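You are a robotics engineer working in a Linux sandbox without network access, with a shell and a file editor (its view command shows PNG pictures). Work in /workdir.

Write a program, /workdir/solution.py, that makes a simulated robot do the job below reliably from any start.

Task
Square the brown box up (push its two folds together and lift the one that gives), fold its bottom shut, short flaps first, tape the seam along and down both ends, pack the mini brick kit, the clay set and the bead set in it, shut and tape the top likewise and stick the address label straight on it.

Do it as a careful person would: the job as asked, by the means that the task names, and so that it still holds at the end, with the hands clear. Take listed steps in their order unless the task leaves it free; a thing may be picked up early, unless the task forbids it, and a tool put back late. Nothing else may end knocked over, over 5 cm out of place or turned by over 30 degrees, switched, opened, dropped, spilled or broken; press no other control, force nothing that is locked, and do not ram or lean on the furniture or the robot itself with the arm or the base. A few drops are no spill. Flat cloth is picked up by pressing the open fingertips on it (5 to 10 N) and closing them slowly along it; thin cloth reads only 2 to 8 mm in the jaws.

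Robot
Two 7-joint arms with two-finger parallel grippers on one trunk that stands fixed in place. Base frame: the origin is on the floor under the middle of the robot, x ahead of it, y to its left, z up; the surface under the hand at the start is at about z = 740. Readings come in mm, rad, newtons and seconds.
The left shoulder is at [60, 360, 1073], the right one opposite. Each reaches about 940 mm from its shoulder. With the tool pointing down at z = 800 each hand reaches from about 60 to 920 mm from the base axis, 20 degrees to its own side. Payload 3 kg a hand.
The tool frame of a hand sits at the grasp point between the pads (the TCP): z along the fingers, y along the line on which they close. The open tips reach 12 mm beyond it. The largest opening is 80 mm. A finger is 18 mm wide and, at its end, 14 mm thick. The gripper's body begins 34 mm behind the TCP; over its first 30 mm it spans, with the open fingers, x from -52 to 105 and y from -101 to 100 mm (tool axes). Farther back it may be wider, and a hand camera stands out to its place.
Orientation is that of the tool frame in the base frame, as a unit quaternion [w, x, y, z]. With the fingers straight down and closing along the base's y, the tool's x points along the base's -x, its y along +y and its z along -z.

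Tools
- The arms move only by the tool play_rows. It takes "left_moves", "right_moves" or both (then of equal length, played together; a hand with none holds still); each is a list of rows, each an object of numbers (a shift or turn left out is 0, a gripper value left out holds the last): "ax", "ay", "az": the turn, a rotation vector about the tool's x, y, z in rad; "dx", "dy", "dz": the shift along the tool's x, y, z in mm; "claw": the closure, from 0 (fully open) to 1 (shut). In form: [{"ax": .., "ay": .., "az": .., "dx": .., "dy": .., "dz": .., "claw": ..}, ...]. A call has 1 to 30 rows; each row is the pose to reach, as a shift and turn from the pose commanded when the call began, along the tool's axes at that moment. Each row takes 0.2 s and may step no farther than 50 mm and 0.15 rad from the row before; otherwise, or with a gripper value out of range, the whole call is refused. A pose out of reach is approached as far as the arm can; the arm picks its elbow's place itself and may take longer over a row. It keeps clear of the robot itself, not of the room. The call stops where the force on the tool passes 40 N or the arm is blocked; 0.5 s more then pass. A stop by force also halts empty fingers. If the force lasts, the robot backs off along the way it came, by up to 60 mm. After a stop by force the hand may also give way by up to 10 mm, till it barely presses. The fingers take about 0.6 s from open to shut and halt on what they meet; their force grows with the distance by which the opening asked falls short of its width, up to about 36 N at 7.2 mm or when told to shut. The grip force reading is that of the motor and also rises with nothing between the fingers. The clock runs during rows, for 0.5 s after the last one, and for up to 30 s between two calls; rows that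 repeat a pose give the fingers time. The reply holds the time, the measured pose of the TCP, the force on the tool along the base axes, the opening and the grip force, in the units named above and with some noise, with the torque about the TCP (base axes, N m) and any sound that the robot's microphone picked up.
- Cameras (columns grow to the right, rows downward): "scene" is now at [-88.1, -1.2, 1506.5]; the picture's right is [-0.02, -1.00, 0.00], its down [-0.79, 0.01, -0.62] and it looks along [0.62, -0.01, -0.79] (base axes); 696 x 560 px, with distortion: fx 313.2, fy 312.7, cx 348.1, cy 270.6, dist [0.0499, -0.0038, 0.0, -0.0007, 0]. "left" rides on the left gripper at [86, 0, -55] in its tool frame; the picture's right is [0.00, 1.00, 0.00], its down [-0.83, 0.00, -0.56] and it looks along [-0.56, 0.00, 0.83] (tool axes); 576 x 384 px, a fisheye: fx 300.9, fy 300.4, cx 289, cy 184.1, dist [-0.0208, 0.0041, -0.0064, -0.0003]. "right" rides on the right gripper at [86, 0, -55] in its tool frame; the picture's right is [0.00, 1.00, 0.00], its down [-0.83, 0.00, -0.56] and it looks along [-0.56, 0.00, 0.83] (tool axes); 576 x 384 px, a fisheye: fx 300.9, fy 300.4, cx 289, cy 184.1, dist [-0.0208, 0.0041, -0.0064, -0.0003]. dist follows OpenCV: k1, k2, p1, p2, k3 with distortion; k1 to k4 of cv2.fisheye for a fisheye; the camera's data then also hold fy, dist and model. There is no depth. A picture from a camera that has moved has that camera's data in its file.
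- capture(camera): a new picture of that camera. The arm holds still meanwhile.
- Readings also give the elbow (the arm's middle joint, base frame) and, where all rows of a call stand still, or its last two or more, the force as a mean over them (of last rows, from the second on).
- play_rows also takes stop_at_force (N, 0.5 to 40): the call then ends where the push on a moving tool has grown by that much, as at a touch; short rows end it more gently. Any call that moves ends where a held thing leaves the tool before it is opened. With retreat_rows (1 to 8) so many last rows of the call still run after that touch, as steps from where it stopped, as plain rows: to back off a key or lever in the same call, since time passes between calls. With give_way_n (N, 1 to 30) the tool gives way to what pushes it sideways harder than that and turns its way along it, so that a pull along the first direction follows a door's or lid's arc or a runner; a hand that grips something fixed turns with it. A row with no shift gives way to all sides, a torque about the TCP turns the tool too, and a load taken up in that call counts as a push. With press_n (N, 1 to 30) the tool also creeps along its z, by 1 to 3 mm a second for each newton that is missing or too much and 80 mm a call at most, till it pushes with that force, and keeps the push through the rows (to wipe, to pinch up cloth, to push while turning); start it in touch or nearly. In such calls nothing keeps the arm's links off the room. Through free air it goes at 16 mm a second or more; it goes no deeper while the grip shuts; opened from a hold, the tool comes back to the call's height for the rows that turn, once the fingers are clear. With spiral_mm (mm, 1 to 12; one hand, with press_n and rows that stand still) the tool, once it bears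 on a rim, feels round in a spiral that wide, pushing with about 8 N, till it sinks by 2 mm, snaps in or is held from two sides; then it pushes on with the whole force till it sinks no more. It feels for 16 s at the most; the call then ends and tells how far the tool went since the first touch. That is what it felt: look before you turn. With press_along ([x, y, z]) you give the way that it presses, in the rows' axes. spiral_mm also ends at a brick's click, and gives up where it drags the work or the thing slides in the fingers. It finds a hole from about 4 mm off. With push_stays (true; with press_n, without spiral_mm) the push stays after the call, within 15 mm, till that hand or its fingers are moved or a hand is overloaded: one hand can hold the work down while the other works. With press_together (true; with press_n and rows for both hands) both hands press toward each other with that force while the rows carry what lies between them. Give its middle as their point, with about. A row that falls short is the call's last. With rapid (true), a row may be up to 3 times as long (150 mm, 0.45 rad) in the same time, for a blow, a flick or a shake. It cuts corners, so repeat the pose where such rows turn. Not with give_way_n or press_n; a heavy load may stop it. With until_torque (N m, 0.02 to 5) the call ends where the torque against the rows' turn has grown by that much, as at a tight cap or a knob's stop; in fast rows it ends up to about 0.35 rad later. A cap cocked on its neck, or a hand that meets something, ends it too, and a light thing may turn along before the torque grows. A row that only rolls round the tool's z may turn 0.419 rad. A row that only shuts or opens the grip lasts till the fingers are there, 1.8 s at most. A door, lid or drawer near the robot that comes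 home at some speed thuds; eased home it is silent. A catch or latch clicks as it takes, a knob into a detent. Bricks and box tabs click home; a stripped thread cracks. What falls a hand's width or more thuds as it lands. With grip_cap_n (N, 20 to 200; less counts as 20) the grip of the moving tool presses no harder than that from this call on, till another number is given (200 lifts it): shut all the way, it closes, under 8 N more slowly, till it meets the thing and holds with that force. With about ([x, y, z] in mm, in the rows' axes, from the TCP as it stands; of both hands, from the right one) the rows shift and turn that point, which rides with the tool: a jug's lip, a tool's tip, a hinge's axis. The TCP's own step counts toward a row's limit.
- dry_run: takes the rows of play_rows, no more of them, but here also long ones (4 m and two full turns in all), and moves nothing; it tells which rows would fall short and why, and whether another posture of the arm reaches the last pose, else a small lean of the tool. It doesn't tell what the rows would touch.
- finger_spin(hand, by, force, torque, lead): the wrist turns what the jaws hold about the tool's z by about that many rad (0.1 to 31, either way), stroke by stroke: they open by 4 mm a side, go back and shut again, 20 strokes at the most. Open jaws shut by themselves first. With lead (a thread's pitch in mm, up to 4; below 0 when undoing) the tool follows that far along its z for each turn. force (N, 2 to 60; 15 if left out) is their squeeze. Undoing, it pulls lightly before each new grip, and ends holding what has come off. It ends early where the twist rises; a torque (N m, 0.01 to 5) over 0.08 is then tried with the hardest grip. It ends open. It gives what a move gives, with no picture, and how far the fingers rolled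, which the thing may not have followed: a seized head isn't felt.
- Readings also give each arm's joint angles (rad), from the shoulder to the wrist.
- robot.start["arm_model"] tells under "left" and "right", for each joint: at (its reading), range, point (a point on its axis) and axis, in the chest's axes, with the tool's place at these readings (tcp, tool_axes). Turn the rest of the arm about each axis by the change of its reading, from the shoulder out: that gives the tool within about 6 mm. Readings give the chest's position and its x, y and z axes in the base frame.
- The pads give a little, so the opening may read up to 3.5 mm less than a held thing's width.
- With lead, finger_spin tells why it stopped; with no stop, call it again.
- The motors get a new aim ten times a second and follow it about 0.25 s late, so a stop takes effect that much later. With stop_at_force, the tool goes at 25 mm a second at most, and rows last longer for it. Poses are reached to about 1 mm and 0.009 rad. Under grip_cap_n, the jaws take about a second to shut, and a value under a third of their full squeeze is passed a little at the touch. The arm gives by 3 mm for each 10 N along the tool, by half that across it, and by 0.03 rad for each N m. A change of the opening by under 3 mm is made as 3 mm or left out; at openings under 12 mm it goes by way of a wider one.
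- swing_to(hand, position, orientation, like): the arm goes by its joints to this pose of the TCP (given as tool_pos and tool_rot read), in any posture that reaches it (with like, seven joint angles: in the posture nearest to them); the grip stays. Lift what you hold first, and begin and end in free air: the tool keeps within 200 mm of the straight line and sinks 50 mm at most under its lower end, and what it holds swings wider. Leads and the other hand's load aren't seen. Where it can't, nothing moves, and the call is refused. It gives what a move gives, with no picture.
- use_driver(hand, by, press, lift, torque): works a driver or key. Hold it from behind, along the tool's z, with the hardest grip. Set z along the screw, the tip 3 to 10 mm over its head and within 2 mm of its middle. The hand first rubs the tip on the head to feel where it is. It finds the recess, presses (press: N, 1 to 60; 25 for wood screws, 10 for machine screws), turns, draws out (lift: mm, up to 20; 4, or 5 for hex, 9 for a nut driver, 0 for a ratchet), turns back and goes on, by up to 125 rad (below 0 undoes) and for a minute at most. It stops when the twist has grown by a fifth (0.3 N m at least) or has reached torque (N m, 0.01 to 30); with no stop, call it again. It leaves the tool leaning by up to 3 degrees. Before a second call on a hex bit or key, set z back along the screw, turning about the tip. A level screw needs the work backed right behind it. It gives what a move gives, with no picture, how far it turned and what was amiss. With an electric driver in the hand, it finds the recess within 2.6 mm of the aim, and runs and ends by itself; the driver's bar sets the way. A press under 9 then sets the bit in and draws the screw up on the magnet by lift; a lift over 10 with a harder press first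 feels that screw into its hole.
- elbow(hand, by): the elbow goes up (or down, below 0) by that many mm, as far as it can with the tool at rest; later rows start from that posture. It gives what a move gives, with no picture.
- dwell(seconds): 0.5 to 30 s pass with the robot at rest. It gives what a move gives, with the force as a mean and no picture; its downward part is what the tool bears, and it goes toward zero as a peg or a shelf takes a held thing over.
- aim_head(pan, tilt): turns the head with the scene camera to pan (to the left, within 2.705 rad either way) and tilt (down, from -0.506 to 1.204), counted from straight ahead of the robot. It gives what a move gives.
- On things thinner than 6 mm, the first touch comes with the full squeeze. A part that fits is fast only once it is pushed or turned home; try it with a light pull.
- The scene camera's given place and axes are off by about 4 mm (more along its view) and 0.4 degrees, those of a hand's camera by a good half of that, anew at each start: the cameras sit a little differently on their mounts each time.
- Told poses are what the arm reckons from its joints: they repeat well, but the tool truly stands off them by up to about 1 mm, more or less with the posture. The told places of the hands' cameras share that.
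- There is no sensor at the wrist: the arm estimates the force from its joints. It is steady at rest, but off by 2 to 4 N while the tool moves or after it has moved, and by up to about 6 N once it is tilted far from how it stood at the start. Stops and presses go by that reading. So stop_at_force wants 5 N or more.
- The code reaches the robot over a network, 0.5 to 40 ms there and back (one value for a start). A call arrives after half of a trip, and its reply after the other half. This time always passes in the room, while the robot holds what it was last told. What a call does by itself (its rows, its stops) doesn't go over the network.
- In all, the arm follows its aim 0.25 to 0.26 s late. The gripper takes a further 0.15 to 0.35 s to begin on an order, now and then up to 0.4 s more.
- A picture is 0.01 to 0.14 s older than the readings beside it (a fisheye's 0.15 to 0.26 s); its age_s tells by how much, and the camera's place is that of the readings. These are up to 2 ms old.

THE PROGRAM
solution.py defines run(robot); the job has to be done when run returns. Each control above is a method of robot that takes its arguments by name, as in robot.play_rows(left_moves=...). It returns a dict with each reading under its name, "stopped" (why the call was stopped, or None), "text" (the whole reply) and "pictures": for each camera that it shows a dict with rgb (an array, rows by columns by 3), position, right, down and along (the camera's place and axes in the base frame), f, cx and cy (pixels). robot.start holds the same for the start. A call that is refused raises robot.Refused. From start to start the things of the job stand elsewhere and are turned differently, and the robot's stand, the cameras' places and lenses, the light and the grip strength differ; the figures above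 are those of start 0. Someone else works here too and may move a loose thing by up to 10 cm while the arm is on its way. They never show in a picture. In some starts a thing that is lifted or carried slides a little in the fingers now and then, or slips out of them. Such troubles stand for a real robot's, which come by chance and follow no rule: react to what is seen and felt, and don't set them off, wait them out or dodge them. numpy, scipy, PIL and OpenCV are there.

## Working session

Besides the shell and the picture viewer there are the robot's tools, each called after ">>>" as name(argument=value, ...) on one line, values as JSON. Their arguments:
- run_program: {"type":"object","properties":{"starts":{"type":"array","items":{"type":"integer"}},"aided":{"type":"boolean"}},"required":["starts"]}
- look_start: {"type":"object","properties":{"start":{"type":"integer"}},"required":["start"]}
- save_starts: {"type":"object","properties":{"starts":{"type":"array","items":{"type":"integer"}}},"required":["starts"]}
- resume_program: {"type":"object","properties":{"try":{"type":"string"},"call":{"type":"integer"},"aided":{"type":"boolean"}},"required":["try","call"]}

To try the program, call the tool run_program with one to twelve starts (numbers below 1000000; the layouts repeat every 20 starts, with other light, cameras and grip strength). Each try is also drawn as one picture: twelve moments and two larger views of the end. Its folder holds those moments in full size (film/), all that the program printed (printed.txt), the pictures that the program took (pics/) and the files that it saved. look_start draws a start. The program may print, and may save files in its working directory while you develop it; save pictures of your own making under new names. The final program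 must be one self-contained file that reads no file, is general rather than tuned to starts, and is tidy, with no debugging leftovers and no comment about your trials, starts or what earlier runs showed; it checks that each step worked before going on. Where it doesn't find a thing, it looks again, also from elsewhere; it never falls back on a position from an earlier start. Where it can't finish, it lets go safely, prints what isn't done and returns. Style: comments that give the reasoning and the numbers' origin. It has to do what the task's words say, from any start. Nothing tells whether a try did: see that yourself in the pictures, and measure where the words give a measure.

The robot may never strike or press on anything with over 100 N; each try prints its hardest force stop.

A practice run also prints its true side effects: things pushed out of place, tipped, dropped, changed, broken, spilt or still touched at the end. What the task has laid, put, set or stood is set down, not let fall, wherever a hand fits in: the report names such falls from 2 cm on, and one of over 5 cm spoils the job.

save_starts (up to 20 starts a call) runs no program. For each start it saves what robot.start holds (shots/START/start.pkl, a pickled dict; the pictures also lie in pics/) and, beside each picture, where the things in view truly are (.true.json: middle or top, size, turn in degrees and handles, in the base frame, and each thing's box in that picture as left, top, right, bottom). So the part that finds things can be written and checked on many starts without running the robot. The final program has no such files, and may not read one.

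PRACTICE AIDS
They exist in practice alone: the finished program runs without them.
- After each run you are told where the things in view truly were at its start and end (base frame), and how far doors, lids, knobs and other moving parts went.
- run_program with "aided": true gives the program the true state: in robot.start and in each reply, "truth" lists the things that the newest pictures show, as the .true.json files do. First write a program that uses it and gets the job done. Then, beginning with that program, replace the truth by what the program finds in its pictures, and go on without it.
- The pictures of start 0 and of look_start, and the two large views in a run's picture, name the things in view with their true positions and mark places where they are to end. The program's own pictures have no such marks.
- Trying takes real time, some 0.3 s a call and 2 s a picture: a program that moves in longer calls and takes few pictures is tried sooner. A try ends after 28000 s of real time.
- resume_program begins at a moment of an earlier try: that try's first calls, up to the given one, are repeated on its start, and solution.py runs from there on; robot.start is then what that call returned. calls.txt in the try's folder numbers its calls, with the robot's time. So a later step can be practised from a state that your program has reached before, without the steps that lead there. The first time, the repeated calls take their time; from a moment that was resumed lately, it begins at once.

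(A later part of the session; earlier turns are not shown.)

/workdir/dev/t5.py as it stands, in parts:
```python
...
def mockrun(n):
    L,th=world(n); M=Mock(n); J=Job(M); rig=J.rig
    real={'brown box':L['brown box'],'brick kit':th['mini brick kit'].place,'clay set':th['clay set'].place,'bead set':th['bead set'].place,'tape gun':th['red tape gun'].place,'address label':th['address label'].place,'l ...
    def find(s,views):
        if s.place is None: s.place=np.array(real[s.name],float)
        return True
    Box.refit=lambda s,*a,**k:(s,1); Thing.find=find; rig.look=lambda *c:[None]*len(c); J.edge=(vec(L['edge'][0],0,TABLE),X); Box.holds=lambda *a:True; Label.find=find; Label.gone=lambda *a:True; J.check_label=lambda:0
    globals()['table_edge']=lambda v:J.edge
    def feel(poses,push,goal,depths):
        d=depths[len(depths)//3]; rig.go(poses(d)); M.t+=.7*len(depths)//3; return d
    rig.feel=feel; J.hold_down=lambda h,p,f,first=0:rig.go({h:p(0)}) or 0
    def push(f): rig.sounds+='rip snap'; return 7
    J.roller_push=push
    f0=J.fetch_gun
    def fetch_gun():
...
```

```bash
cd /workdir && cat src/1_geometry.py src/2_arms.py
```

```text
"""Square, close, tape, pack and label a cardboard box with two arms.

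Lengths are mm, angles degrees (joints rad), forces N, all in the base frame.  A pose is a pair
(position, rotation matrix).  A place is (x, y, yaw) on the table.
"""
import contextlib
import itertools
import math
import re

import cv2
import numpy as np
from scipy.spatial.distance import cdist
from scipy.spatial.transform import Rotation

X, Y, Z = np.eye(3)
HANDS = ("left", "right")
TABLE = 740.0


class Trouble(Exception):
    """A step did not work and cannot be mended."""


# ---------------------------------------------------------------------------------- geometry
def vec(*parts):
    return np.array(parts, float)


def norm(v):
    return float(np.linalg.norm(v))


def unit(v):
    return np.asarray(v, float) / norm(v)


def cosd(angle):
    return math.cos(math.radians(angle))


def sind(angle):
    return math.sin(math.radians(angle))


def wrap(angle, period=360):
    return (angle + period / 2) % period - period / 2


def apart(place, other):
    """How far two places differ, a degree counting as 2 mm."""
    return math.hypot(*(place - other)[:2], 2 * wrap(place[2] - other[2]))


def heading(yaw):
    return vec(cosd(yaw), sind(yaw), 0)


def yaw_of(v):
    return math.degrees(math.atan2(v[1], v[0]))


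def turn(axis, angle):
    return Rotation.from_rotvec(unit(axis) * math.radians(angle)).as_matrix()


def rotvec(R):
    return Rotation.from_matrix(R).as_rotvec()


def lean(toward, angle=0.0):
    """Fingers down, tipped by `angle` toward a level direction; the camera is on the other side."""
    z = toward * sind(angle) - Z * cosd(angle)
    x = -toward * cosd(angle) - Z * sind(angle)
    return np.column_stack([x, np.cross(z, x), z])


def put(point, R, spot):
    """The pose with orientation R in which `spot` (tool axes) is at `point`."""
    return point - R @ spot, R


def blend(a, b, share):
    return (a[0] + (b[0] - a[0]) * share,
            a[1] @ Rotation.from_rotvec(rotvec(a[1].T @ b[1]) * share).as_matrix())


def subdivide(paths, shift, swing):
    """Cuts the hands' paths into the same number of steps of at most `shift` mm and `swing` rad."""
    out = {hand: [path[0]] for hand, path in paths.items()}
    for ends in zip(*(zip(path, path[1:]) for path in paths.values())):
        n = max(1, math.ceil(max(max(norm(b[0] - a[0]) / shift, norm(rotvec(a[1].T @ b[1])) / swing)
                                 for a, b in ends) - 1e-6))
        for hand, (a, b) in zip(paths, ends):
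            out[hand] += [blend(a, b, (k + 1) / n) for k in range(n)]
    return out


def raised(pose, height):
    return vec(pose[0][0], pose[0][1], max(pose[0][2], height)), pose[1]


def shifted(pose, shift):
    return pose[0] + shift, pose[1]


def brick(xs, ys, zs):
    """The corners of an axis-parallel block."""
    return np.array(list(itertools.product(xs, ys, zs)), float)


def drum(x, y, radius, zs):
    """Corners that stand for an upright cylinder."""
    return np.array([(x + radius * cosd(a), y + radius * sind(a), z)
                     for a in range(0, 360, 15) for z in zs])


def placed(parts, place):
    """Parts given about a point on the table, moved to `place`."""
    R = turn(Z, place[2])
    return [part @ R.T + (place[0], place[1], TABLE) for part in parts]


# ---------------------------------------------------------------------------------- the arms
# Balls (x, y, z, radius; tool axes) that wrap the gripper's body, camera and wrist.
HAND_BALLS = np.array([(0, 70, -70, 38), (0, -70, -70, 38), (0, 0, -70, 46), (90, 0, -65, 22),
                       (0, 0, -125, 55), (0, 0, -175, 58), (0, 0, -235, 55)], float)
LINK = 63  # the radius of the balls that wrap the arm's links
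SHOULDER, FOREARM = [0, 1, 6, 10], [2, 3, 8, 9, 12, 13]  # which of them wrap what
MAST = vec(-200, 0)


class Arm:
    """One arm's kinematics, for many postures at once.

    The robot follows rows with the least joint motion, so where a path takes the joints depends on
    the posture it starts from.  Playing the path here first shows which postures stay off the limits.
    """

    def __init__(self, start, hand):
        model = start["arm_model"][hand]
        chest, origin = np.array(start["chest axes"]).T, np.array(start["chest position"])
        self.zero = np.array(model["at"])
        self.low, self.high = np.array(model["range"]).T
        self.points = np.array(model["point"]) @ chest.T + origin
        self.axes = np.array([unit(a) for a in model["axis"]]) @ chest.T
        self.tcp = chest @ model["tcp"] + origin
        self.tool = Rotation.from_matrix(chest @ np.array(model["tool_axes"]).T).as_matrix()
        self.cross = np.array([np.cross(np.eye(3), a) for a in self.axes])

    def forward(self, q):
        """TCP, tool axes, joint points and joint axes of the postures q."""
        angle = (q - self.zero)[..., None, None]
        turns = np.eye(3) + np.sin(angle) * self.cross + (1 - np.cos(angle)) * (self.cross @ self.cross)
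        R = turns[:, 0]
        points, axes = [np.broadcast_to(self.points[0], (len(q), 3))], [R @ self.axes[0]]
        for j in range(1, 7):
            points.append(points[-1] + R @ (self.points[j] - self.points[j - 1]))
            axes.append(R @ self.axes[j])
            R = R @ turns[:, j]
        tcp = points[-1] + R @ (self.tcp - self.points[6])
        return tcp, R @ self.tool, np.stack(points, 1), np.stack(axes, 1)

    def approach(self, q, pose, damping=1e-4):
        """One least-motion step toward a pose; also the miss (m or rad) before that step."""
        tcp, R, points, axes = self.forward(q)
        twist = pose[1] @ R.transpose(0, 2, 1)
        sine = (twist - twist.transpose(0, 2, 1))[:, (2, 0, 1), (1, 2, 0)] / 2
        size = np.linalg.norm(sine, axis=1) + 1e-12
        angle = np.arctan2(size, (np.trace(twist, axis1=1, axis2=2) - 1) / 2)
        miss = np.hstack([(pose[0] - tcp) / 1000, sine * (angle / size)[:, None]])
        jacobian_t = np.concatenate([np.cross(axes, tcp[:, None] - points) / 1000, axes], 2)
        gram = jacobian_t.transpose(0, 2, 1) @ jacobian_t + damping * np.eye(6)
        step = (jacobian_t @ np.linalg.solve(gram, miss[..., None]))[..., 0]
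        step *= np.minimum(1, 0.5 / (np.abs(step).max(1, keepdims=True) + 1e-9))
        return np.clip(q + step, self.low, self.high), np.abs(miss).max(1)

    def postures(self, pose, tries=140):
        """A spread of the postures that reach a pose."""
        q = self.low + (self.high - self.low) * np.random.default_rng(0).uniform(0.1, 0.9, (tries, 7))
        for k in range(28):
            q, miss = self.approach(q, pose, 1e-2 if k < 18 else 1e-5)
        found = np.zeros((0, 7))
        for posture in q[miss < 1e-3]:
            if (np.abs(found - posture).max(1) > 0.12).all():
                found = np.vstack([found, posture])
        return found

    def follow(self, q, poses):
        """Plays a path of short steps from the postures q.  Gives each one's ease and its postures along the way.

        Ease is the least distance (rad) to a joint limit; it is cut where joints race (near a
        singularity), where the elbow hangs low over the table and where the path is not reached.
        """
        ease, trail = np.full(len(q), 0.5), []
        for pose in poses:
            before = q
            for _ in range(2):
                q = self.approach(q, pose)[0]
            tcp, _, points, _ = self.forward(q)
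            room = np.minimum(q - self.low, self.high - q)
            room[:, 3] = np.minimum(room[:, 3], q[:, 3] - 0.47)  # there the arm is straight
            room[:, 5] = np.minimum(room[:, 5], abs(q[:, 5]) - 0.1)  # past a straight wrist, postures are unforeseeable
            ease = np.minimum.reduce([ease, room.min(1), 0.75 - 1.5 * np.abs(q - before).max(1),
                                      0.6 - np.linalg.norm(tcp - pose[0], axis=1) / 3, (points[:, 3, 2] - 1000) / 200])
            trail.append(q)
        return ease, np.array(trail)

    def balls(self, q):
        """Centres (one row of them for each posture) and radii of balls that wrap the arm."""
        tcp, R, points, axes = self.forward(q)
        shoulder, elbow, wrist = points[:, 1], points[:, 3], points[:, 5]
        back = axes[:, 4] * np.sign(((elbow - wrist) * axes[:, 4]).sum(1, keepdims=True))
        links = [shoulder - Z * 110, shoulder - Z * 220, wrist + back * 300, wrist + back * 210]
        links += [shoulder + (points[:, 2] - shoulder) * share for share in (0.35, 0.7)]
        for side in (1, -1):  # the joints' housings stand out along their axes
            links += [shoulder + side * 60 * axes[:, 1], elbow + side * 58 * axes[:, 3],
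                      wrist + side * 35 * axes[:, 5], wrist + back * 105 + side * 35 * axes[:, 5]]
        hand = tcp[:, None] + np.einsum("nij,kj->nki", R, HAND_BALLS[:, :3])
        return np.concatenate([np.stack(links, 1), hand], 1), np.r_[[LINK] * len(links), HAND_BALLS[:, 3]]

    def wrist_room(self, trail, obstacles):
        """Like ease, but from things on the table.  The wrist stands 88 mm off the hand's axis, as low as the flaps' tops."""
        centres = self.balls(trail.reshape(-1, 7))[0][:, FOREARM]
        return (obstacles.distances(centres.reshape(-1, 3)).reshape(*trail.shape[:2], -1).min((0, 2)) - LINK - 6) / 40

    def elbow_room(self, trail):
        """Like ease, but from the head's mast and the arm's own shoulder; near those the robot swings the elbow off."""
        centres, radii = self.balls(trail.reshape(-1, 7))
        outer = FOREARM + list(range(14, 21))
        mast = (np.linalg.norm(centres[..., :2] - MAST, axis=2) - radii).min(1)
        own = (np.linalg.norm(centres[:, outer, None] - centres[:, None, SHOULDER], axis=3)
               - radii[outer, None] - LINK).min((1, 2))
        return np.minimum(mast - 30, own - 10).reshape(len(trail), -1).min(0) / 170


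def gaps(left, right):
    """The least distance between the arms for each pair of postures; centres are by (step, posture, ball)."""
    least = np.inf
    for a, b in zip(left[0], right[0]):
        spans = cdist(a.reshape(-1, 3), b.reshape(-1, 3)).reshape(*a.shape[:2], *b.shape[:2])
        least = np.minimum(least, (spans - left[1][:, None, None] - right[1]).min((1, 3)))
    return least


def hand_points(opening):
    """Points (tool axes) that cover the fingers, the gripper's body, its camera and the wrist."""
    inner = opening / 2
    ring = np.array([(cosd(a), sind(a), 0) for a in range(0, 360, 30)])
    return np.vstack([
        brick((-9, 9), (-inner - 14, -inner, inner, inner + 14), (12, -5)),
        brick((-10, 10), (-inner - 25, inner + 25), (-25,)),
        brick((-25, 25), np.linspace(-101, 101, 7), (-37, -70, -105)),
        brick((-52,), (-16, 16), (-45, -85)),
        brick((50, 75, 105), (-12, 12), (-50, -80)),
        ring * 70 - Z * 130, ring * 62 - Z * 200, ring * 62 - Z * 270])
```

```bash
cd /workdir && sed -i "s/J.check_label=lambda:0/J.check_label=lambda:0; J.follow_sets=lambda v:0/" dev/t5.py && (bash dev/all.sh > /tmp/all.txt 2>&1 &) ; cat src/3_vision.py src/4_things.py
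```

```text
# ---------------------------------------------------------------------------------- seeing
# Hue, saturation and brightness ranges after dividing the picture by the table's grey.  The
# saturation bounds lie half-way between a thing's own and the table's, which puts outlines right.
COLOURS = {
    "brown": ((20, 44), (0.26, 0.60), (0.2, 9)),
    "green": ((85, 160), (0.17, 9), (0.2, 9)),
    "blue": ((185, 225), (0.15, 9), (0.25, 9)),
    "purple": ((250, 325), (0.15, 9), (0.25, 9)),
    "red": ((-16, 14), (0.45, 9), (0.3, 9)),
    "black": ((-20, 340), (0, 0.4), (0, 0.8)),
    "white": ((-20, 340), (0, 0.22), (1.24, 9)),
}
GLOSSY = ("green", "blue", "purple", "red")


class View:
    """A picture redrawn as a pinhole camera's, so that straight edges are straight."""

    FOCAL, WIDTH, HEIGHT = 300.0, 840, 560

    def __init__(self, pic, balls, cast=None, shift=0.0):
        self.eye = np.array(pic["position"], float) + shift
        self.axes = np.array([pic["right"], pic["down"], pic["along"]], float)
        self.error = 2.0 if pic["model"] == "fisheye" else 7.0  # mm on the table, from the cameras' mounts
        x, y = np.meshgrid((np.arange(self.WIDTH) - self.WIDTH / 2) / self.FOCAL,
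                           (np.arange(self.HEIGHT) - self.HEIGHT / 2) / self.FOCAL)
        column, row = self.distort(pic, x, y)
        rgb = cv2.remap(cv2.GaussianBlur(pic["rgb"].astype(np.float32), (0, 0), 0.6), column, row,
                        cv2.INTER_LINEAR)
        rows, columns = pic["rgb"].shape[:2]
        self.valid = (column > 1) & (column < columns - 2) & (row > 1) & (row < rows - 2)
        rays = (np.dstack([x, y, np.ones_like(x)]) @ self.axes).astype(np.float32)
        rays /= np.linalg.norm(rays, axis=2, keepdims=True)
        for centre, radius in balls:  # what the robot hides tells nothing
            distance = norm(centre - self.eye)
            if distance > radius:
                toward = unit(centre - self.eye).astype(np.float32)
                self.valid &= rays @ toward < math.sqrt(1 - (radius / distance) ** 2)
        ground = self.eye + rays * ((TABLE - self.eye[2]) / np.minimum(rays[..., 2:], -1e-3))
        self.near = (np.abs(ground[..., 0] - 900) < 740) & (np.abs(ground[..., 1] + 240) < 720)
        middle = self.valid & (np.abs(ground[..., 0] - 530) < 230) & (np.abs(ground[..., 1] + 150) < 400)
        self.grey = self.table_grey(rgb[middle][::7] + 1, cast)
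        self.hsv = cv2.cvtColor((rgb / self.grey).astype(np.float32), cv2.COLOR_RGB2HSV)
        self.hsv[..., 0] -= 360 * (self.hsv[..., 0] > 340)

    @staticmethod
    def distort(pic, x, y):
        k, r = pic["dist"], np.hypot(x, y) + 1e-9
        if pic["model"] == "fisheye":
            t = np.arctan(r)
            scale = t * np.polyval([k[3], k[2], k[1], k[0], 1], t * t) / r
            x, y = x * scale, y * scale
        else:
            scale = np.polyval([k[4], k[1], k[0], 1], r * r)
            x, y = (x * scale + 2 * k[2] * x * y + k[3] * (r * r + 2 * x * x),
                    y * scale + 2 * k[3] * x * y + k[2] * (r * r + 2 * y * y))
        return (pic["f"] * x + pic["cx"]).astype(np.float32), (pic["fy"] * y + pic["cy"]).astype(np.float32)

    @staticmethod
    def table_grey(samples, cast):
        """The table's colour: the median of the nearly grey samples.  A known cast is kept."""
        tint = np.log(samples / (1.0 if cast is None else cast))
        grey = samples[np.ptp(tint, axis=1) < (0.33 if cast is None else 0.15)]
        if len(grey) < 300:
            return vec(125, 120, 110) if cast is None else cast
        level = np.median(grey, 0)
        return level if cast is None else cast * level.sum() / cast.sum()

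    def depth(self, points):
        return np.maximum((points - self.eye) @ self.axes[2], 15)

    def pixels(self, points):
        across = (points - self.eye) @ self.axes[:2].T
        return across / self.depth(points)[..., None] * self.FOCAL + (self.WIDTH / 2, self.HEIGHT / 2)

    def at_height(self, pixels, z):
        rays = np.c_[(pixels - (self.WIDTH / 2, self.HEIGHT / 2)) / self.FOCAL, np.ones(len(pixels))] @ self.axes
        return self.eye + rays * (z - self.eye[2]) / np.minimum(rays[:, 2:], -1e-3)

    def mask(self, colour):
        low, high = np.array(COLOURS[colour], float).T
        hsv = self.hsv.copy()
        if colour in GLOSSY:  # glare adds white, which thins the colour as much as it brightens it
            hsv[..., 1] *= np.maximum(hsv[..., 2], 1)
        return cv2.inRange(hsv, low, high) // 255 * self.valid.astype(np.uint8)

    def silhouette(self, parts):
        image = np.zeros(self.valid.shape, np.uint8)
        for part in parts:
            hull = cv2.convexHull(np.round(self.pixels(part) * 16).astype(np.int32))
            cv2.fillConvexPoly(image, hull, 1, shift=4)
        return image

    def blobs(self, mask, bridge):
        """The outlines of the patches of a mask that lie over the work table, the largest first."""
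        mask = cv2.morphologyEx(mask * self.near, cv2.MORPH_OPEN, np.ones((2, 2), np.uint8), anchor=(0, 0))
        mask = cv2.morphologyEx(mask, cv2.MORPH_CLOSE, np.ones((bridge, bridge), np.uint8))
        found = cv2.findContours(mask, cv2.RETR_EXTERNAL, cv2.CHAIN_APPROX_SIMPLE)[0]
        return sorted((c for c in found if cv2.contourArea(c) > 25), key=cv2.contourArea, reverse=True)


def sample(image, pixels):
    pixels = pixels.astype(np.float32)
    return cv2.remap(image.astype(np.float32), pixels[..., 0], pixels[..., 1], cv2.INTER_LINEAR)


def cover(views, masks, parts):
    """The share of what the views see of the parts that lies on the masks."""
    shown = [view.silhouette(parts) * view.valid for view in views]
    return sum((area * mask).sum() for area, mask in zip(shown, masks)) / (sum(area.sum() for area in shown) + 1)


def outline(view, parts):
    """Points on the outline of a set of convex parts.

    Gives their weights on the corners, their outward normals, and the share of its edge that each stands for.
    """
    weights, normals, shares, first = [], [], [], 0
    count = sum(len(part) for part in parts)
    for part in parts:
        pixels, depth = view.pixels(part), view.depth(part)
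        hull = cv2.convexHull(pixels.astype(np.float32), returnPoints=False)[:, 0]
        for a, b in zip(hull, np.roll(hull, -1)):
            edge = pixels[b] - pixels[a]
            n = min(60, round(norm(edge) / 4))
            if n and min(depth[a], depth[b]) > 15:
                share = (np.arange(n) + 0.5) / n
                w = np.zeros((n, count))
                w[:, first + a], w[:, first + b] = 1 - share, share
                weights.append(w)
                normals += [unit((edge[1], -edge[0]))] * n
                shares += [min(norm(part[b] - part[a]) / 60, 1) / max(n, 6)] * n
        first += len(part)
    if not weights:
        return np.zeros((0, count)), np.zeros((0, 2)), np.zeros(0)
    weights, normals = np.vstack(weights), np.array(normals)
    beyond = (view.pixels(weights @ np.vstack(parts)) + 2.5 * normals)[None]
    free = (sample(view.silhouette(parts), beyond)[0] < 0.1) & (sample(view.valid, beyond)[0] > 0.9)
    return weights[free], normals[free], np.array(shares)[free]


def fit(views, masks, shape, guess, spread, reaches=(24, 16, 10, 6, 4, 4)):
    """Moves the parameters of shape(x) (convex parts) till its outline lies on the masks' edges.

    Across each point of the outline the mask is summed over a short line, which tells how far off the
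    edge is.  `spread` is how far each parameter may plausibly be from the guess.  Gives the
    parameters, the share of the visible outline that lies on an edge, and their uncertainty.
    """
    guess, spread = np.array(guess, float), np.array(spread, float)
    x = guess.copy()
    for reach in reaches:
        parts = shape(x)
        corners = np.vstack(parts)
        nudged = [np.vstack(shape(x + 0.1 * step)) for step in np.eye(len(x))]
        gram, pull = np.diag(spread ** -2), (guess - x) / spread ** 2
        seen = agreed = 0
        for view, mask in zip(views, masks):
            weights, normals, shares = outline(view, parts)
            if not len(weights):
                continue
            points = weights @ corners
            pixels, zoom = view.pixels(points), view.FOCAL / view.depth(points)
            step = np.maximum(zoom, 1)  # the lines go by pixels, or by mm where these are longer
            line = pixels[:, None] + (normals * step[:, None])[:, None] * np.arange(-reach, reach + 1)[:, None]
            profile, clear = sample(mask, line), sample(view.valid, line).min(1) > 0.9
            offset = profile.sum(1) - reach - 0.5
            edge = clear & (profile[:, 0] > 0.5) & (profile[:, -1] < 0.5)
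            slope = np.column_stack([((view.pixels(weights @ c) - pixels) * normals).sum(1) for c in nudged]) * 10
            # The points of an edge err together, so a whole edge counts as three measurements.
            trust = 3 * shares * edge / (1 + (view.error * zoom) ** 2) / (1 + (offset / (0.4 * reach)) ** 2)
            gram += slope.T @ (slope * trust[:, None])
            pull += slope.T @ (offset * step * trust)
            seen += shares @ clear
            agreed += shares @ (edge & (np.abs(offset) < 3))
        x += np.linalg.solve(gram, pull)
    return x, agreed / (seen + 0.5), np.sqrt(np.diag(np.linalg.inv(gram)))
# ---------------------------------------------------------------------------------- the things
SETS = {"brick kit": ("green", 170, 56, 40), "clay set": ("blue", 150, 52, 40), "bead set": ("purple", 130, 40, 34)}
LABEL_LENGTH, LABEL_WIDTH, FEEDER_HEIGHT = 114, 76, 75

# The tape gun lies on its side, x from the handle to the roller.
GUN_RED = [brick((-153, -25), (-26, -9), (14, 46)), drum(34, 7.5, 36, (54, 55))]
GUN_BODY = [brick((-153, -20), (-28, -6), (0, 47)), drum(34, 7.5, 55, (0, 58)), brick((60, 154), (-63, -15), (0, 56))]
GUN_GRIP = vec(-33, -17, 29)  # on the handle, so far forward that one finger touches the roll
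GUN_ROLLER, ROLLER_RADIUS = vec(141.5, -50.5, 29), 12

# The box: half its outer length, width and height, the board, and the flaps' length.
HALF_LONG, HALF_WIDE, HALF_HIGH, BOARD, FLAP = 123.5, 88.5, 52.75, 3.5, 86
SHORT_HINGE, LONG_HINGE = 47, 51  # heights of the flaps' creases over the box's middle
FLAT_LONG, FLAT_WIDE = 205, 137   # half the outline of the box as it comes
FLAT_ANGLE = 2.2                  # and the angle between its walls then
FLAT = brick((-FLAT_LONG, FLAT_LONG), (-FLAT_WIDE, FLAT_WIDE), (0, 2 * BOARD))
FLAT[:4, 2] += 170 * sind(FLAT_ANGLE)  # its right fold stands off the table


class Thing:
    """Something that lies on the table: `shape` is what shows in its colour, `body` what is in the way."""

    def __init__(self, name, colour, shape, body=None, place=None):
        self.name, self.colour, self.shape, self.body, self.place = name, colour, shape, body or shape, place

    def mask(self, view):
        return view.mask(self.colour)

    def masks(self, views, place):
        """Its colour in each view.  Print leaves holes in that, so a one-piece thing's patch is filled out."""
        masks = []
        for view in views:
            mask = self.mask(view)
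            if len(self.shape) == 1:
                expected = view.silhouette(placed(self.shape, place))
                size = 2 * round(math.sqrt(expected.sum()) / 8) + 3
                count, patches = cv2.connectedComponents(mask * cv2.dilate(expected, np.ones((size, size))))
                inside = np.bincount(patches[expected > 0], minlength=count)
                whole = np.bincount(patches.ravel(), minlength=count)
                own = ((inside > 0.4 * whole) & (whole > 0.01 * expected.sum()) & (np.arange(count) > 0))[patches]
                mask = np.zeros_like(mask)
                if own.any():
                    cv2.fillConvexPoly(mask, cv2.convexHull(cv2.findNonZero(own.astype(np.uint8))), 1)
            masks.append(mask)
        return masks

    def guesses(self, views):
        """Places where a patch of its colour has about its size."""
        part = self.shape[0]
        size, middle = np.ptp(part, axis=0), part.mean(0)
        for view in views:
            for blob in view.blobs(self.mask(view), 5)[:5]:
                ground = view.at_height(blob[:, 0].astype(float), TABLE + middle[2])
                centre, sides, angle = cv2.minAreaRect(ground[:, :2].astype(np.float32))
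                along = angle + 90 * (sides[1] > sides[0])
                if 0.55 * size[0] < max(sides) < size[0] + size[2] + 45 and min(sides) < size[1] + size[2] + 45:
                    for yaw in (along, along + 180)[:len(self.shape)]:
                        yield (*(centre - (turn(Z, yaw) @ middle)[:2]), yaw)

    def find(self, views):
        """Looks where it was last seen, and else everywhere.  Tells whether it was found."""
        best, tried = (0.45, None), []
        for guess in itertools.chain([] if self.place is None else [self.place], self.guesses(views)):
            if any(norm(np.subtract(guess, other)) < 12 for other in tried):
                continue
            tried.append(guess)
            place = guess
            for reaches in ((24, 14, 10, 6), (6, 4, 4)):
                masks = self.masks(views, place)
                place, match, doubt = fit(views, masks, lambda x: placed(self.shape, x), place, (25, 25, 20), reaches)
            if match > best[0] and doubt.max() < 9 and all(cover(views, masks, [part]) > 0.5
                                                           for part in placed(self.shape, place)):
                best = (match, place)
            if best[0] > 0.8:
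                break
        if best[1] is not None:
            self.place = best[1]
        return best[1] is not None


class FlatBox(Thing):
    """The box as it comes; x points to its left fold."""

    def __init__(self):
        super().__init__("brown box", "brown", [FLAT])

    def mask(self, view):
        """Without the slits between its flaps, and without the tape roll, which is nearly as brown but narrow."""
        mask = cv2.morphologyEx(view.mask("brown"), cv2.MORPH_CLOSE, np.ones((5, 5), np.uint8))
        return cv2.morphologyEx(mask, cv2.MORPH_OPEN, cv2.getStructuringElement(cv2.MORPH_ELLIPSE, (13, 13)))


def set_of(name):
    colour, length, width, height = SETS[name]
    return Thing(name, colour, [brick((-length / 2, length / 2), (-width / 2, width / 2), (0, height))])


class Label(Thing):
    """The address label on its feeder; x points from the feeder's back to the label's free end."""

    def __init__(self):
        sheet = brick((-LABEL_LENGTH / 2, LABEL_LENGTH / 2), (-LABEL_WIDTH / 2, LABEL_WIDTH / 2),
                      (FEEDER_HEIGHT - 0.2, FEEDER_HEIGHT))
        super().__init__("address label", "white", [sheet],
                         [brick((-86, 34), (-60, 60), (0, FEEDER_HEIGHT)), brick((34, 57), (-38, 38), (0, FEEDER_HEIGHT))])

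    def guesses(self, views):
        """Only white that lies on black is the label; its free end faces the robot."""
        for x, y, yaw in super().guesses(views):
            place = (x, y, 180 + wrap(yaw, 180))
            frame = [brick((-80, 25), (-55, 55), (FEEDER_HEIGHT,))]
            for view in views:
                rim = view.silhouette(placed(frame, place)) * view.valid * (1 - view.silhouette(placed(self.shape, place)))
                if (rim * view.mask("black")).sum() > 0.45 * rim.sum() > 0:
                    yield place
                    break

    def gone(self, views):
        """Whether the feeder is bare."""
        return cover(views, [self.mask(view) for view in views], placed(self.shape, self.place)) < 0.4


class Leaflet(Thing):
    """An A3 board that leans back by 27 degrees; its place is the middle of its foot."""

    def __init__(self):
        board = np.array([(up * sind(27) + t, y, up * cosd(27)) for up in (0, 297) for y in (-210, 210) for t in (0, 2)])
        steps = [brick((z * math.tan(math.radians(27)), 195), (-210, 210), (0, z + 15)) for z in range(0, 260, 15)]
        super().__init__("leaflet", "white", [board], steps)

    def guesses(self, views):
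        for view in views:
            for blob in view.blobs(view.mask("white"), 7)[:4]:
                ground = view.at_height(blob[:, 0].astype(float), TABLE)
                foot = ground[ground[:, 0] < ground[:, 0].min() + 110]
                if 620 < foot[:, 0].min() and 250 < np.ptp(foot[:, 1]) < 520:
                    yield foot[:, 0].min() + 20, (foot[:, 1].min() + foot[:, 1].max()) / 2, 0.0


def table_edge(view):
    """The table's near edge, where the picture turns from dark to light: a point on it and its inward normal."""
    light = (view.hsv[..., 2] > 0.68) * 2.0 - 1
    along = np.arange(-450, 451, 10.0)[:, None]
    best = (-np.inf, None, None)
    for yaw, x in itertools.product(range(-25, 26), range(150, 450, 4)):
        inward, point = heading(yaw), vec(x, -150, TABLE)
        line = point + along * np.cross(Z, inward)
        sides = view.pixels(np.stack([line + inward * d for d in (5, 20, 45, -5, -12, -20)])).astype(int)
        rows, columns = sides[..., 1].clip(0, view.HEIGHT - 1), sides[..., 0].clip(0, view.WIDTH - 1)
        level = light[rows, columns] * view.valid[rows, columns].all(0)
        contrast = level[:3].sum() - level[3:].sum()
        if contrast > best[0]:
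            best = (contrast, point, inward)
    return best[1:]


class Box:
    """The squared box.  `u` is its long axis (to the left), `v` the level one across it (away from the robot).

    `tilt` is its turn about u: 0 upright, 90 lying with the top flaps away from the robot, 180 on its
    top flaps.  `flaps` holds how far each flap is folded in: bottom then top, of each the short ones
    (+u, -u) and the long ones (+v, -v when upright).
    """

    def __init__(self, place, tilt, flaps=(0,) * 8, skew=0.0):
        self.place, self.tilt, self.flaps, self.skew = np.array(place, float), tilt, np.array(flaps, float), skew
        self.u = heading(place[2])
        self.v = np.cross(self.u, Z)
        height = {0: HALF_HIGH, 90: HALF_WIDE, 180: LONG_HINGE + FLAP - 1}[tilt]
        self.centre = vec(place[0], place[1], TABLE + height)
        self.top = self.centre + Z * HALF_HIGH
        self.axes = turn(self.u, tilt) @ np.column_stack([self.v, self.u, Z])
        self.upper = slice(0, 4) if tilt == 180 else slice(4, 8)  # the flaps that point up

    @property
    def splayed(self):
        return bool(self.flaps[self.upper][2:].mean() < -45)

    def with_flaps(self, short, long):
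        """The same box with its upper flaps at these angles."""
        flaps = self.flaps.copy()
        flaps[self.upper] = short, short, long, long
        return Box(self.place, self.tilt, flaps, self.skew)

    def moved(self, place, tilt=None):
        return Box(place, self.tilt if tilt is None else tilt, self.flaps, self.skew)

    def parts(self):
        """The walls as one block, and the flaps."""
        parts = [brick((-HALF_WIDE, HALF_WIDE), (-HALF_LONG, HALF_LONG), (-50.5, 50.5))]
        sides = ((Y, HALF_LONG, SHORT_HINGE, 82), (-Y, HALF_LONG, SHORT_HINGE, 82),
                 (X, HALF_WIDE, LONG_HINGE, 120), (-X, HALF_WIDE, LONG_HINGE, 120))
        for angle, (up, (out, reach, hinge, half)) in zip(self.flaps, itertools.product((-Z, Z), sides)):
            along = up * cosd(angle) - out * sind(angle)
            side = np.cross(out, up)
            board = brick((0, FLAP), (-half, half), (-BOARD / 2, BOARD / 2))
            parts.append(out * (reach - BOARD / 2) + up * hinge + board @ [along, side, np.cross(along, side)])
        shear = np.eye(3) + np.outer(Y, X) * math.tan(math.radians(self.skew))
        return [self.centre + part @ (self.axes @ shear).T for part in parts]

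    def obstacle(self):
        """Solid up to its highest flap, or a hand might be planned astride a thin board."""
        walls, *flaps = [part - Z * TABLE for part in self.moved((0, 0, 0)).parts()]
        lid = walls * (1, 1, 0) + Z * np.vstack(flaps)[:, 2].max()
        return Thing("brown box", "brown", [lid, *flaps], place=self.place)

    def room(self):
        """Points that fill it, 7 % farther out, as it is set down up to 8 mm off the plan."""
        points = filling(self.parts())
        return (points + (points - self.centre) * (0.07, 0.07, 0))[points[:, 2] > TABLE]

    def holds(self, thing, views):
        """Whether a good part of a set's top shows through the upright box's mouth, and next to none outside it."""
        mouth = self.top + brick((-HALF_WIDE, HALF_WIDE), (-HALF_LONG, HALF_LONG), (0,)) @ self.axes.T
        inside = outside = 0
        for view in views:
            area = view.mask(thing.colour) * (view.depth(self.centre) / view.FOCAL) ** 2
            near = view.silhouette([self.top + (mouth - self.top) * 1.5])
            inside += (area * view.silhouette([mouth])).sum()
            outside += (area * near * (1 - view.silhouette([mouth]))).sum()
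        return inside > 0.2 * np.ptp(thing.shape[0], axis=0)[:2].prod() and outside < 0.1 * inside

    def refit(self, views, spread=8.0, loose=4.0):
        """The box as the views show it, and how well it matches.  `loose` is the doubt in the flaps' angles."""
        def box(x):
            return Box(x[:3], self.tilt, x[4:], x[3])

        masks = [cv2.morphologyEx(view.mask("brown"), cv2.MORPH_CLOSE, np.ones((3, 3), np.uint8)) for view in views]
        x, match, doubt = fit(views, masks, lambda x: box(x).parts(), np.r_[self.place, self.skew, self.flaps],
                              np.r_[spread, spread, spread / 2, 2.0, np.broadcast_to(loose, 8)])
        return box(x), match * (doubt[:3].max() < 3)


class Obstacles:
    """Upright blocks that stand on the table, and the table itself."""

    def __init__(self, things):
        rows = [(*thing.place, *part.min(0), *part.max(0), part.shape[0] > 8) for thing in things for part in thing.body]
        rows = np.array(rows, float).reshape(-1, 10)
        self.origin, self.cos, self.sin = rows[:, :2], np.cos(np.radians(rows[:, 2])), np.sin(np.radians(rows[:, 2]))
        self.middle, self.half = (rows[:, 3:6] + rows[:, 6:9]) / 2, (rows[:, 6:9] - rows[:, 3:6]) / 2
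        self.rounding = rows[:, 9] * self.half[:, 0]  # a drum is a block rounded by its radius

    def distances(self, points):
        """How far each point is from the nearest block; below 0 inside one."""
        dx, dy = (points[:, None, k] - self.origin[:, k] for k in (0, 1))
        x = np.abs(dx * self.cos + dy * self.sin - self.middle[:, 0]) - self.half[:, 0] + self.rounding
        y = np.abs(dy * self.cos - dx * self.sin - self.middle[:, 1]) - self.half[:, 1] + self.rounding
        side = np.hypot(np.maximum(x, 0), np.maximum(y, 0)) + np.minimum(np.maximum(x, y), 0) - self.rounding
        over = points[:, None, 2] - TABLE - self.middle[:, 2] - self.half[:, 2]
        outside, inside = np.hypot(np.maximum(side, 0), np.maximum(over, 0)), np.minimum(np.maximum(side, over), 0)
        return (outside + inside).min(1, initial=500)

    def room(self, points):
        return float(self.distances(points).min(initial=500))


def swept(poses, points):
    """Where the points of a hand come along a path."""
    return np.vstack([p + points @ R.T for p, R in subdivide({"hand": poses}, 25, 0.2)["hand"]])


def filling(parts, spacing=30):
    """Points that fill blocks with eight corners."""
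    points = []
    for part in parts:
        edges = part[[4, 2, 1]] - part[0]
        shares = np.meshgrid(*(np.linspace(0, 1, 2 + int(norm(edge) / spacing)) for edge in edges))
        points.append(part[0] + np.reshape(shares, (3, -1)).T @ edges)
    return np.vstack(points)
```

```bash
cd /workdir && cat src/5_paths.py
```

```text
# ---------------------------------------------------------------------------------- the paths
# Each function gives poses, most of them for both hands as {hand: [pose, ...]}.  The planner checks
# the very poses that are played later.
TOE, HEEL = vec(-9, 0, 12), vec(9, 0, 12)  # the fingertips' edges away from the camera and on its side
SIDES = {"left": 1, "right": -1}           # the left hand takes the box's +u end and its near side
HOME = {"left": (vec(490, 120, 1120), lean(X, -20)), "right": (vec(500, -440, 1120), lean(X, -20))}


class Laden(dict):
    """Paths on which both hands hold one load, so that neither arm may get stuck."""


class Among(dict):
    """Paths that reach down among obstacles, which the arms too have to keep off."""

    def __init__(self, obstacles, paths):
        super().__init__(paths)
        self.obstacles = obstacles


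def both(poses):
    """From a list of {hand: pose} to {hand: list of poses}."""
    return {hand: [pose[hand] for pose in poses] for hand in poses[0]}


def alone(hand, path):
    """Paths for one hand at work and the other 300 mm or more to its side."""
    other = HANDS[1 - HANDS.index(hand)]
    outward = SIDES[other] * Y
    crowding = max((p - HOME[other][0]) @ outward for p, _ in path) + 300
    return {hand: path, other: [shifted(HOME[other], outward * max(crowding, 0))] * len(path)}


def vantage(place, hand):
    """A hand beside a place, from where its camera looks down on it."""
    x = min(place[0] + 55, 540)
    return vec(x, place[1] + SIDES[hand] * 240, 1130), lean(X, (place[0] + 55 - x) / 6 - 20)


def folds(place, angle=FLAT_ANGLE, squeeze=0.0, height=0.0):
    """Fingers at the two folds of the flat box at `place`, as it opens to a parallelogram of `angle`.

    A push on a board's outer corner holds the box shut, one on the crease opens it.  So the left
    fingers lean forward and put their edge on the crease, 3.5 mm over the table, and the right ones
    lean back, off the lower corner.  The right fold rises straight up and the left one is pushed under
    it, so that the hands and the box keep to the patch of table that the flat box covered.  Meanwhile
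    it is held just off the table, on which it would wedge.  From 80 degrees on, the left wall leans on that
    gripper's body instead of its fingers, so that the box is past upright (about 103 degrees) at `angle` 90.
    """
    u = heading(place[2])
    height += np.interp(angle, (7, 14, 45, 80), (0, 4, 4, 0))
    left = vec(place[0], place[1], TABLE + height) + u * (FLAT_LONG - min(170 * (1 - cosd(angle)), 130) - squeeze / 2)
    tip = float(np.interp(angle, (35, 70), (8, 28)))  # keeps the gripper's body off the rising wall
    back, below = (float(np.interp(angle, (10, 45, 90), values)) for values in ((10, 0, 0), (7, 7, 12)))
    span = 240 + 170 * cosd(angle) + 2 * BOARD * sind(angle) + 10 * sind(back) - squeeze
    return {"left": put(left + Z * (0.7 + 18 * sind(tip)), lean(-u, tip), TOE),
            "right": put(left - u * span + Z * (BOARD + 170 * sind(angle) - below), lean(u, -back), TOE)}


def on_flat(place, height):
    """Both hands' fingertips over the flat box's walls, to slide it by."""
    u = heading(place[2])
    return {hand: put(vec(place[0], place[1], TABLE + 10 + height) + s * u * 110, lean(-s * u), 12 * Z)
            for hand, s in SIDES.items()}


def opened(place):
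    """Where `folds` leaves the box."""
    centre = vec(place[0], place[1], 0) + heading(place[2]) * (FLAT_LONG - 130 - HALF_LONG)
    return Box((centre[0], centre[1], place[2]), 90)


def overfold(box, sunk=0.0):
    """The right hand's body rides on the top wall and shears the lying box over to 135 degrees.

    It begins `sunk` mm lower than the top of the square box, as the walls already lean.
    """
    foot = vec(box.place[0], box.place[1], TABLE) - box.u * (HALF_LONG - BOARD)
    heights = np.interp(range(0, 41, 5), (0, 25, 40), (139 - sunk, 135, 126))
    return [(foot + box.u * (2.5 * tip - 13) + Z * up, lean(box.u, -tip)) for tip, up in zip(range(0, 41, 5), heights)]


def stepping_back(pose, box):
    """The left hand's way out from under the leaning box."""
    return [shifted(pose, box.u * 30 + Z * 15), shifted(pose, box.u * 110 + Z * 270)]


def squaring(place):
    """The hands' whole way from over the flat box till its creases are set."""
    paths = both([folds(place, squeeze=-16, height=height) for height in (110, 0)]
                 + [folds(place, angle) for angle in range(15, 91, 15)])
    shear, away = overfold(opened(place)), stepping_back(paths["left"][-1], opened(place))
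    return {"left": paths["left"] + away + away[-1:] * len(shear), "right": paths["right"] + shear[:1] * 2 + shear}


class Carry:
    """The box between the fingertips of both hands, on its way from one place and tilt to another.

    The hands lean in by 43 degrees, the least that keeps their bodies off the end walls, and roll with
    the box about its long axis.  `spot` is the point of the end wall that they hold (across, along the
    tube): as high as it can be at both ends of the way, which keeps the hands above the other things.
    """

    CLAW = 0.62

    def __init__(self, box, goal, roll):
        self.box, self.goal, self.roll = box, goal, roll
        self.spot = (-45, 26) if goal.tilt == 0 else (-35, -15)
        self.lift = TABLE + 255  # turning, the flaps' corners sweep a circle of 163 mm, which has to pass over the feeder
        if box.tilt == goal.tilt == 0:  # packed, it is held over its load and hardly lifted
            self.spot, self.lift = (0, 36), box.centre[2] + 12

    def hands(self, share, gap, rise=0.0, height=None):
        """Both hands when that share of the way is done, `gap` off the walls."""
        centre = self.box.centre + (self.goal.centre - self.box.centre) * share
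        centre[2] = (centre[2] if height is None else height) + rise
        u = heading(self.box.place[2] + (self.goal.place[2] - self.box.place[2]) * share)
        tilt = (self.goal.tilt - self.box.tilt) * share
        point = centre + turn(u, self.box.tilt + tilt) @ (np.cross(u, Z) * self.spot[0] + Z * self.spot[1])
        return {hand: put(point + s * u * (HALF_LONG + gap), turn(u, self.roll + tilt) @ lean(-s * u, 43), TOE)
                for hand, s in SIDES.items()}

    def arrive(self):
        return [self.hands(0, 45, 110), self.hands(0, 16, 25), self.hands(0, 8)]

    def travel(self, gap):
        return [self.hands(share, gap, height=self.lift) for share in np.linspace(0, 1, 7)] + [self.hands(1, gap, 12)]

    def leave(self, share):
        return [self.hands(share, 12), self.hands(share, 18, 25), self.hands(share, 45, 110)]

    def whole(self):
        return Laden(both(self.arrive() + self.travel(0) + self.leave(1)))


def first_hold(place):
    """The hands' way to the ends of the box that was squared at `place`."""
    box = opened(place)
    return Laden(both(Carry(box, box.moved(box.place, 180), -20).arrive()))


def pinch_flap(box, hand, end, height=0.0):
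    """A hand astride the upper edge of its own long flap of the upright box, the camera toward one end."""
    return (box.centre - SIDES[hand] * box.v * (HALF_WIDE - BOARD / 2) + Z * (LONG_HINGE + FLAP - 10 + height),
            lean(end * box.u))


def on_flap(angle, radius, thickness=BOARD / 2):
    """(inward, up) from a flap's crease to a point on its outer face, when it is folded in by `angle`."""
    return radius * sind(angle) - thickness * cosd(angle), radius * cosd(angle) + thickness * sind(angle)


def short_flaps(box, track):
    """Open hands, upright, whose inner fingers follow a track (inward, up) from the short flaps' creases."""
    crease = box.centre + Z * SHORT_HINGE
    return [{hand: put(crease + s * box.u * (HALF_LONG - BOARD / 2 - inward) + Z * up, lean(box.v), vec(0, -s * 54, 12))
             for hand, s in SIDES.items()} for inward, up in track]


def far_flap(box, track):
    """The right hand, whose fingertips follow a track (inward, up) from the far long flap's crease.

    It leans away more and more, which leaves the left hand room to come down on the seam.
    """
    crease = box.centre + Z * LONG_HINGE + box.v * (HALF_WIDE - BOARD / 2) - box.u * 55
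    return [put(crease - box.v * inward + Z * up, lean(-box.v, np.interp(inward, (-30, 30), (30, 42))), TOE)
            for inward, up in track]


# Fingertips go round with a flap instead of sliding on it: rubber on card grips too well to slide under load.
SHORT_TRACK = [(-20, 125), (-9, 55), (8, 54), (22, 46), (33, 30), (37, 12), (37, 0), (35, -12)]
DEEP_TRACK = [(33, -24), (30, -30), (26, -33), (22, -35)]  # on to 170 degrees: a crease gives back 42 % of its fold
LONG_TRACK = [(-45, 115), (-9, 58), (10, 56), (28, 45), (42, 25), (46, 9)]
# A splayed flap is taken from below: the fingertips come in so low that they miss its edge, then rise under it.
SCOOP_TRACK = [(-110, 110), (-102, -24), (-73, -24)] + [on_flap(angle, radius) for angle, radius in (
    (-92, 73), (-74, 73), (-56, 73), (-38, 72), (-20, 68), (-2, 62))] + LONG_TRACK[2:]


def splay(box):
    """Both hands bend the long flaps outward from inside, and then rise off them.

    They begin leaning, which keeps the wrists apart, and end upright, which keeps the cameras off the flaps.
    """
    track = [(-60, 170, 16), (14, 115, 16), (13, 56, 16)]
    track += [(*on_flap(-angle, np.interp(angle, (10, 60), (54, 46)), -2), max(0, 16 - angle / 3))
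              for angle in (10, 30, 50, 70, 90, 110, 130, 145)]
    crease = box.centre + Z * LONG_HINGE
    return [{hand: put(crease - s * box.v * (HALF_WIDE - BOARD / 2 - inward) + Z * up, lean(s * box.v, tip), HEEL)
             for hand, s in SIDES.items()} for inward, up, tip in track + [(-34, -24, 0), (-40, -5, 0), (-40, 60, 0)]]


def over_short_flaps(box, height):
    """The open left hand with a finger on the end of each short flap, leaning away from the far side."""
    return put(box.centre + Z * (SHORT_HINGE + height) - box.v * 42, lean(box.v, 20), TOE)


def near_flap(box, angle, press=0.0):
    """The open left hand with one finger on the near long flap and one past its edge, as the flap stands at `angle`.

    When the flap is down, the second finger lies on the far flap, so one hand holds both.  The hand
    leans to the near side by 38 degrees, under the right arm that will reach across for the taping.
    """
    crease = box.centre + Z * (LONG_HINGE - press) - box.v * (HALF_WIDE - BOARD / 2) - box.u * 52
    across, normal = box.v * sind(angle) + Z * cosd(angle), Z * sind(angle) - box.v * cosd(angle)
    y = box.u * cosd(20) + across * sind(20)
    z = lean(box.v * cosd(20) - box.u * sind(20), 38)[:, 2]
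    z = unit(z - y * (y @ z))
    x = np.cross(y, z)
    radius = np.interp(angle, (-108, -30, 0, 45, 90), (96, 86, 80, 84, 93))  # the first finger stays 12 mm inside the edge
    return put(crease + across * radius + normal * (BOARD / 2 + 9 * abs(x @ normal)), np.column_stack([x, y, z]), 12 * Z)


def near_way(box):
    """The left hand's way to the near flap, standing or splayed, and round with it till it is nearly down."""
    if not box.splayed:
        poses = [near_flap(box, angle) for angle in (-8, 12, 34, 52, 52, 64, 75, 85)]
        return [shifted(poses[0], Z * 50 - box.v * 25)] + poses
    poses = [near_flap(box, angle) for angle in (-108, *range(-90, 76, 15), 85)]
    return [shifted(poses[0], Z * 135 - box.v * 35), shifted(poses[0], -box.v * 30)] + poses


def long_flaps(box):
    """The right hand folds the far flap and holds it while the left one brings the near flap down.

    The empty box would slide away from one hand, so standing flaps are begun together.  Splayed ones
    take turns, and the left hand holds the short flaps down till the far one lies on them.
    """
    right, left = far_flap(box, LONG_TRACK), near_way(box)
    if box.splayed:
        right = far_flap(box, SCOOP_TRACK[:1] + SCOOP_TRACK)
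        left = [over_short_flaps(box, height) for height in [55] + [0] * len(SCOOP_TRACK) + [110]] + left
    return {"left": left, "right": right + right[-1:] * (len(left) - len(right))}


def beside_seam(box, height):
    """The left hand on the near flap, clear of the 60 mm wide gun that runs along the seam."""
    return put(box.top - box.v * 58 + box.u * 10 + Z * height, lean(box.v, 45), HEEL)


# The gun's weight can turn it in the fingers till its handle lies under the camera, 18.5 degrees from
# square.  So it is taken with the hand already leaning that way.
GUN_GRASP = (GUN_GRIP, lean(X, 17.5))
LEG = 49  # the tape goes this far down each end: nearly half-way, where the other side's tape ends
# Tape takes from about 4 N on, and a weak grip is prised open by 0.65 N m.  On the first end the gun
# hangs, and the finger at its roll braces it.  On the last end it lies as flat as the gripper's body
# allows over the table, which makes the push's lever short.
FIRST_PITCH, LAST_PITCH = 86, 8


def gun_pose(box, along, up, pitch):
    """The hand that holds the gun with its roller's axis `along` the seam (from the middle) and `up` from the top.

    The gun runs from the +u end to the -u end.  `pitch` is the angle between its handle and that way.
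    """
    x, y = box.u * cosd(pitch) - Z * sind(pitch), box.u * sind(pitch) + Z * cosd(pitch)
    R = np.column_stack([x, y, np.cross(x, y)])
    return box.top - box.u * along + Z * up + R @ (GUN_GRASP[0] - GUN_ROLLER), R @ GUN_GRASP[1]


def grasp_at(place, grasp):
    """A pose given in a thing's axes, when that thing lies at `place`."""
    R = turn(Z, place[2])
    return vec(place[0], place[1], TABLE) + R @ grasp[0], R @ grasp[1]


def gun_level(box, along, beyond, height):
    """The gun as it is carried, `beyond` the seam.

    Its handle lies on the lower finger and its roll leans on the upper one, so friction need not bear its 5 N.
    """
    position, R = gun_pose(box, along, 0, -15)
    return vec(*(position + box.v * beyond)[:2], height), R


def gun_way(box, place):
    """The hand that holds the gun, from its place till it is turned up, as low over the table as the hand can be."""
    take = grasp_at(place, GUN_GRASP)
    return [take, shifted(take, Z * 45), gun_level(box, 200, 70, TABLE + 145)]


def gun_over(box):
    """The gun's way on from there: past the hand on the flaps, and down in front of the first end."""
    height = box.top[2] + 135
    return [gun_level(box, 200, 70, height), gun_level(box, -185, 50, height),
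            shifted(gun_pose(box, -185, 80, 35), box.v * 25), gun_pose(box, -175, 10, FIRST_PITCH)]


def peering(pose, height):
    """A hand over its grasp on a set, but 25 mm along it, which brings the set's near end well into the camera's picture."""
    return shifted(raised(pose, TABLE + height), pose[1][:, 0] * 25)


def set_grasp(thing, place, end, others):
    """How a set at `place` is held across its middle, with the camera toward one end; and the room that leaves.

    The big ones are held by only their top 11 mm, as that lets them reach farthest into the box.  The
    hand is rolled a little where that keeps its body off a neighbour.
    """
    width = SETS[thing.name][2]
    grasps = [(Z * up, turn(X, roll) @ lean(end * X))
              for up in ((26, 35) if thing.name == "bead set" else (41,)) for roll in (0, 6, -6)]
    poses = [grasp_at(place, grasp) for grasp in grasps]
    headroom = others.room(filling(placed(thing.shape, place), 15) * (1, 1, 0) + Z * (TABLE + 85))  # a flap may overhang it
    rooms = [min(others.room(swept([peering(pose, 62), pose], hand_points(width + 14))), headroom, 5) for pose in poses]
    return grasps[np.argmax(rooms)], max(rooms)


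def on_set(thing, place, along, R):
    """Fingertips on the top of a set at `place`, so far along it from its middle."""
    return put(vec(place[0], place[1], TABLE + SETS[thing.name][3]) + heading(place[2]) * along, R, TOE)


def into_box(box, name, grasp, end, height):
    """The hand that holds a set `height` over the place where it lets go.

    The gripper's body is wider than the box, so the two big sets are lowered till it meets the rim.
    They go side by side, with the hand rolled by 7 degrees so that the body's inner end dips into the
    box.  The small one goes across on top, between the ends of the short flaps, with the body inside.
    """
    if name == "bead set":
        return vec(*box.place[:2], TABLE + 2 * BOARD + 40 + height) + grasp[0], lean(end * box.v)
    side = -1 if name == "brick kit" else 1
    return box.top + box.v * side * 28 + Z * (height - 42), turn(box.u, -7 * side) @ lean(end * box.u)


def gun_run(box):
    """The gun's way up the first end, along the seam and down the other end, roughly."""
    return [gun_pose(box, *stop) for stop in (
        (-165, -LEG, FIRST_PITCH), (-135, -LEG, FIRST_PITCH), (-135, 0, FIRST_PITCH), (-96, 12, 68), (-96, 12, 68),
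        (123, 12, 40), (135, -10, LAST_PITCH), (135, -LEG, LAST_PITCH), (140, -LEG, 55), (175, -LEG, 55))]


def taping(box, gun, lead=()):
    """Both hands till the gun is back in its place.

    The left one follows `lead`, holds the flaps and later makes way; the right one fetches the gun and tapes.
    """
    fetch, run = gun_way(box, gun), gun_over(box) + gun_run(box)
    return {"left": [*lead] + [near_flap(box, 90)] * (len(fetch) + 9) + [beside_seam(box, 0)] * (len(fetch) + 6),
            "right": [raised(fetch[0], 1100)] * (len(lead) + 1) + fetch + run + fetch[::-1]}


def shutting(box, gun):
    """The left arm folds and holds the flaps in one posture; the right one has one for the flap and one for the gun."""
    flaps = long_flaps(box)
    return [taping(box, gun, flaps["left"]), flaps]


PINCH = 16  # mm of the label that go between the pads, of the 24 that stand out from the feeder


def edge_on(tip, toward, pitch, side):
    """A hand with one finger over the other, its tip at `tip`, that points `pitch` below a level direction."""
    z, x = toward * cosd(pitch) - Z * sind(pitch), side * np.cross(Z, toward)
    return put(tip, np.column_stack([x, np.cross(z, x), z]), 12 * Z)


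def peeling(place, side):
    """The hand's way to the label's free end, and off the feeder with it.

    It points 42 degrees down, which keeps its body off the table.  The fingertips come in from behind, rise as
    the label's end tips into the pads' plane (there they shut), and peel it up and toward its far end.
    """
    out = heading(place[2])
    tip = vec(place[0], place[1], TABLE + FEEDER_HEIGHT) + out * (LABEL_LENGTH / 2 - PINCH)
    return [edge_on(tip + out * back + Z * up, -out, 42, side) for back, up in (
        (40, 60), (40, 0), (0, 0), (-5, 17), (-10, 31), (-17, 48), (-25, 72), (-28, 120), (-28, 215))]


def label_middle(box):
    """The leaflet shows the label along the seam, in the middle of one flap."""
    return box.top - box.v * 43


def laying(box, hand, side):
    """The label hangs from the fingers till its far end touches, and is laid back from there.

    After the eighth pose the fingers open and slip off its end.  At 55 degrees the gripper's body just
    passes the box's end.
    """
    back = SIDES[hand] * box.u
    return [edge_on(label_middle(box) + back * along + Z * up, -back, 55, side) for along, up in (
        (-20, 140), (-20, 100), (-18, 90), (-6, 82), (6, 70), (16, 56), (24, 42), (30, 27),
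        (38, 23), (48, 22), (65, 24), (75, 60))]


def on_label(box, end, along, height):
    """Upright fingers, side by side across the label."""
    return put(label_middle(box) + box.u * along + Z * height, lean(end * box.u), 12 * Z)
```

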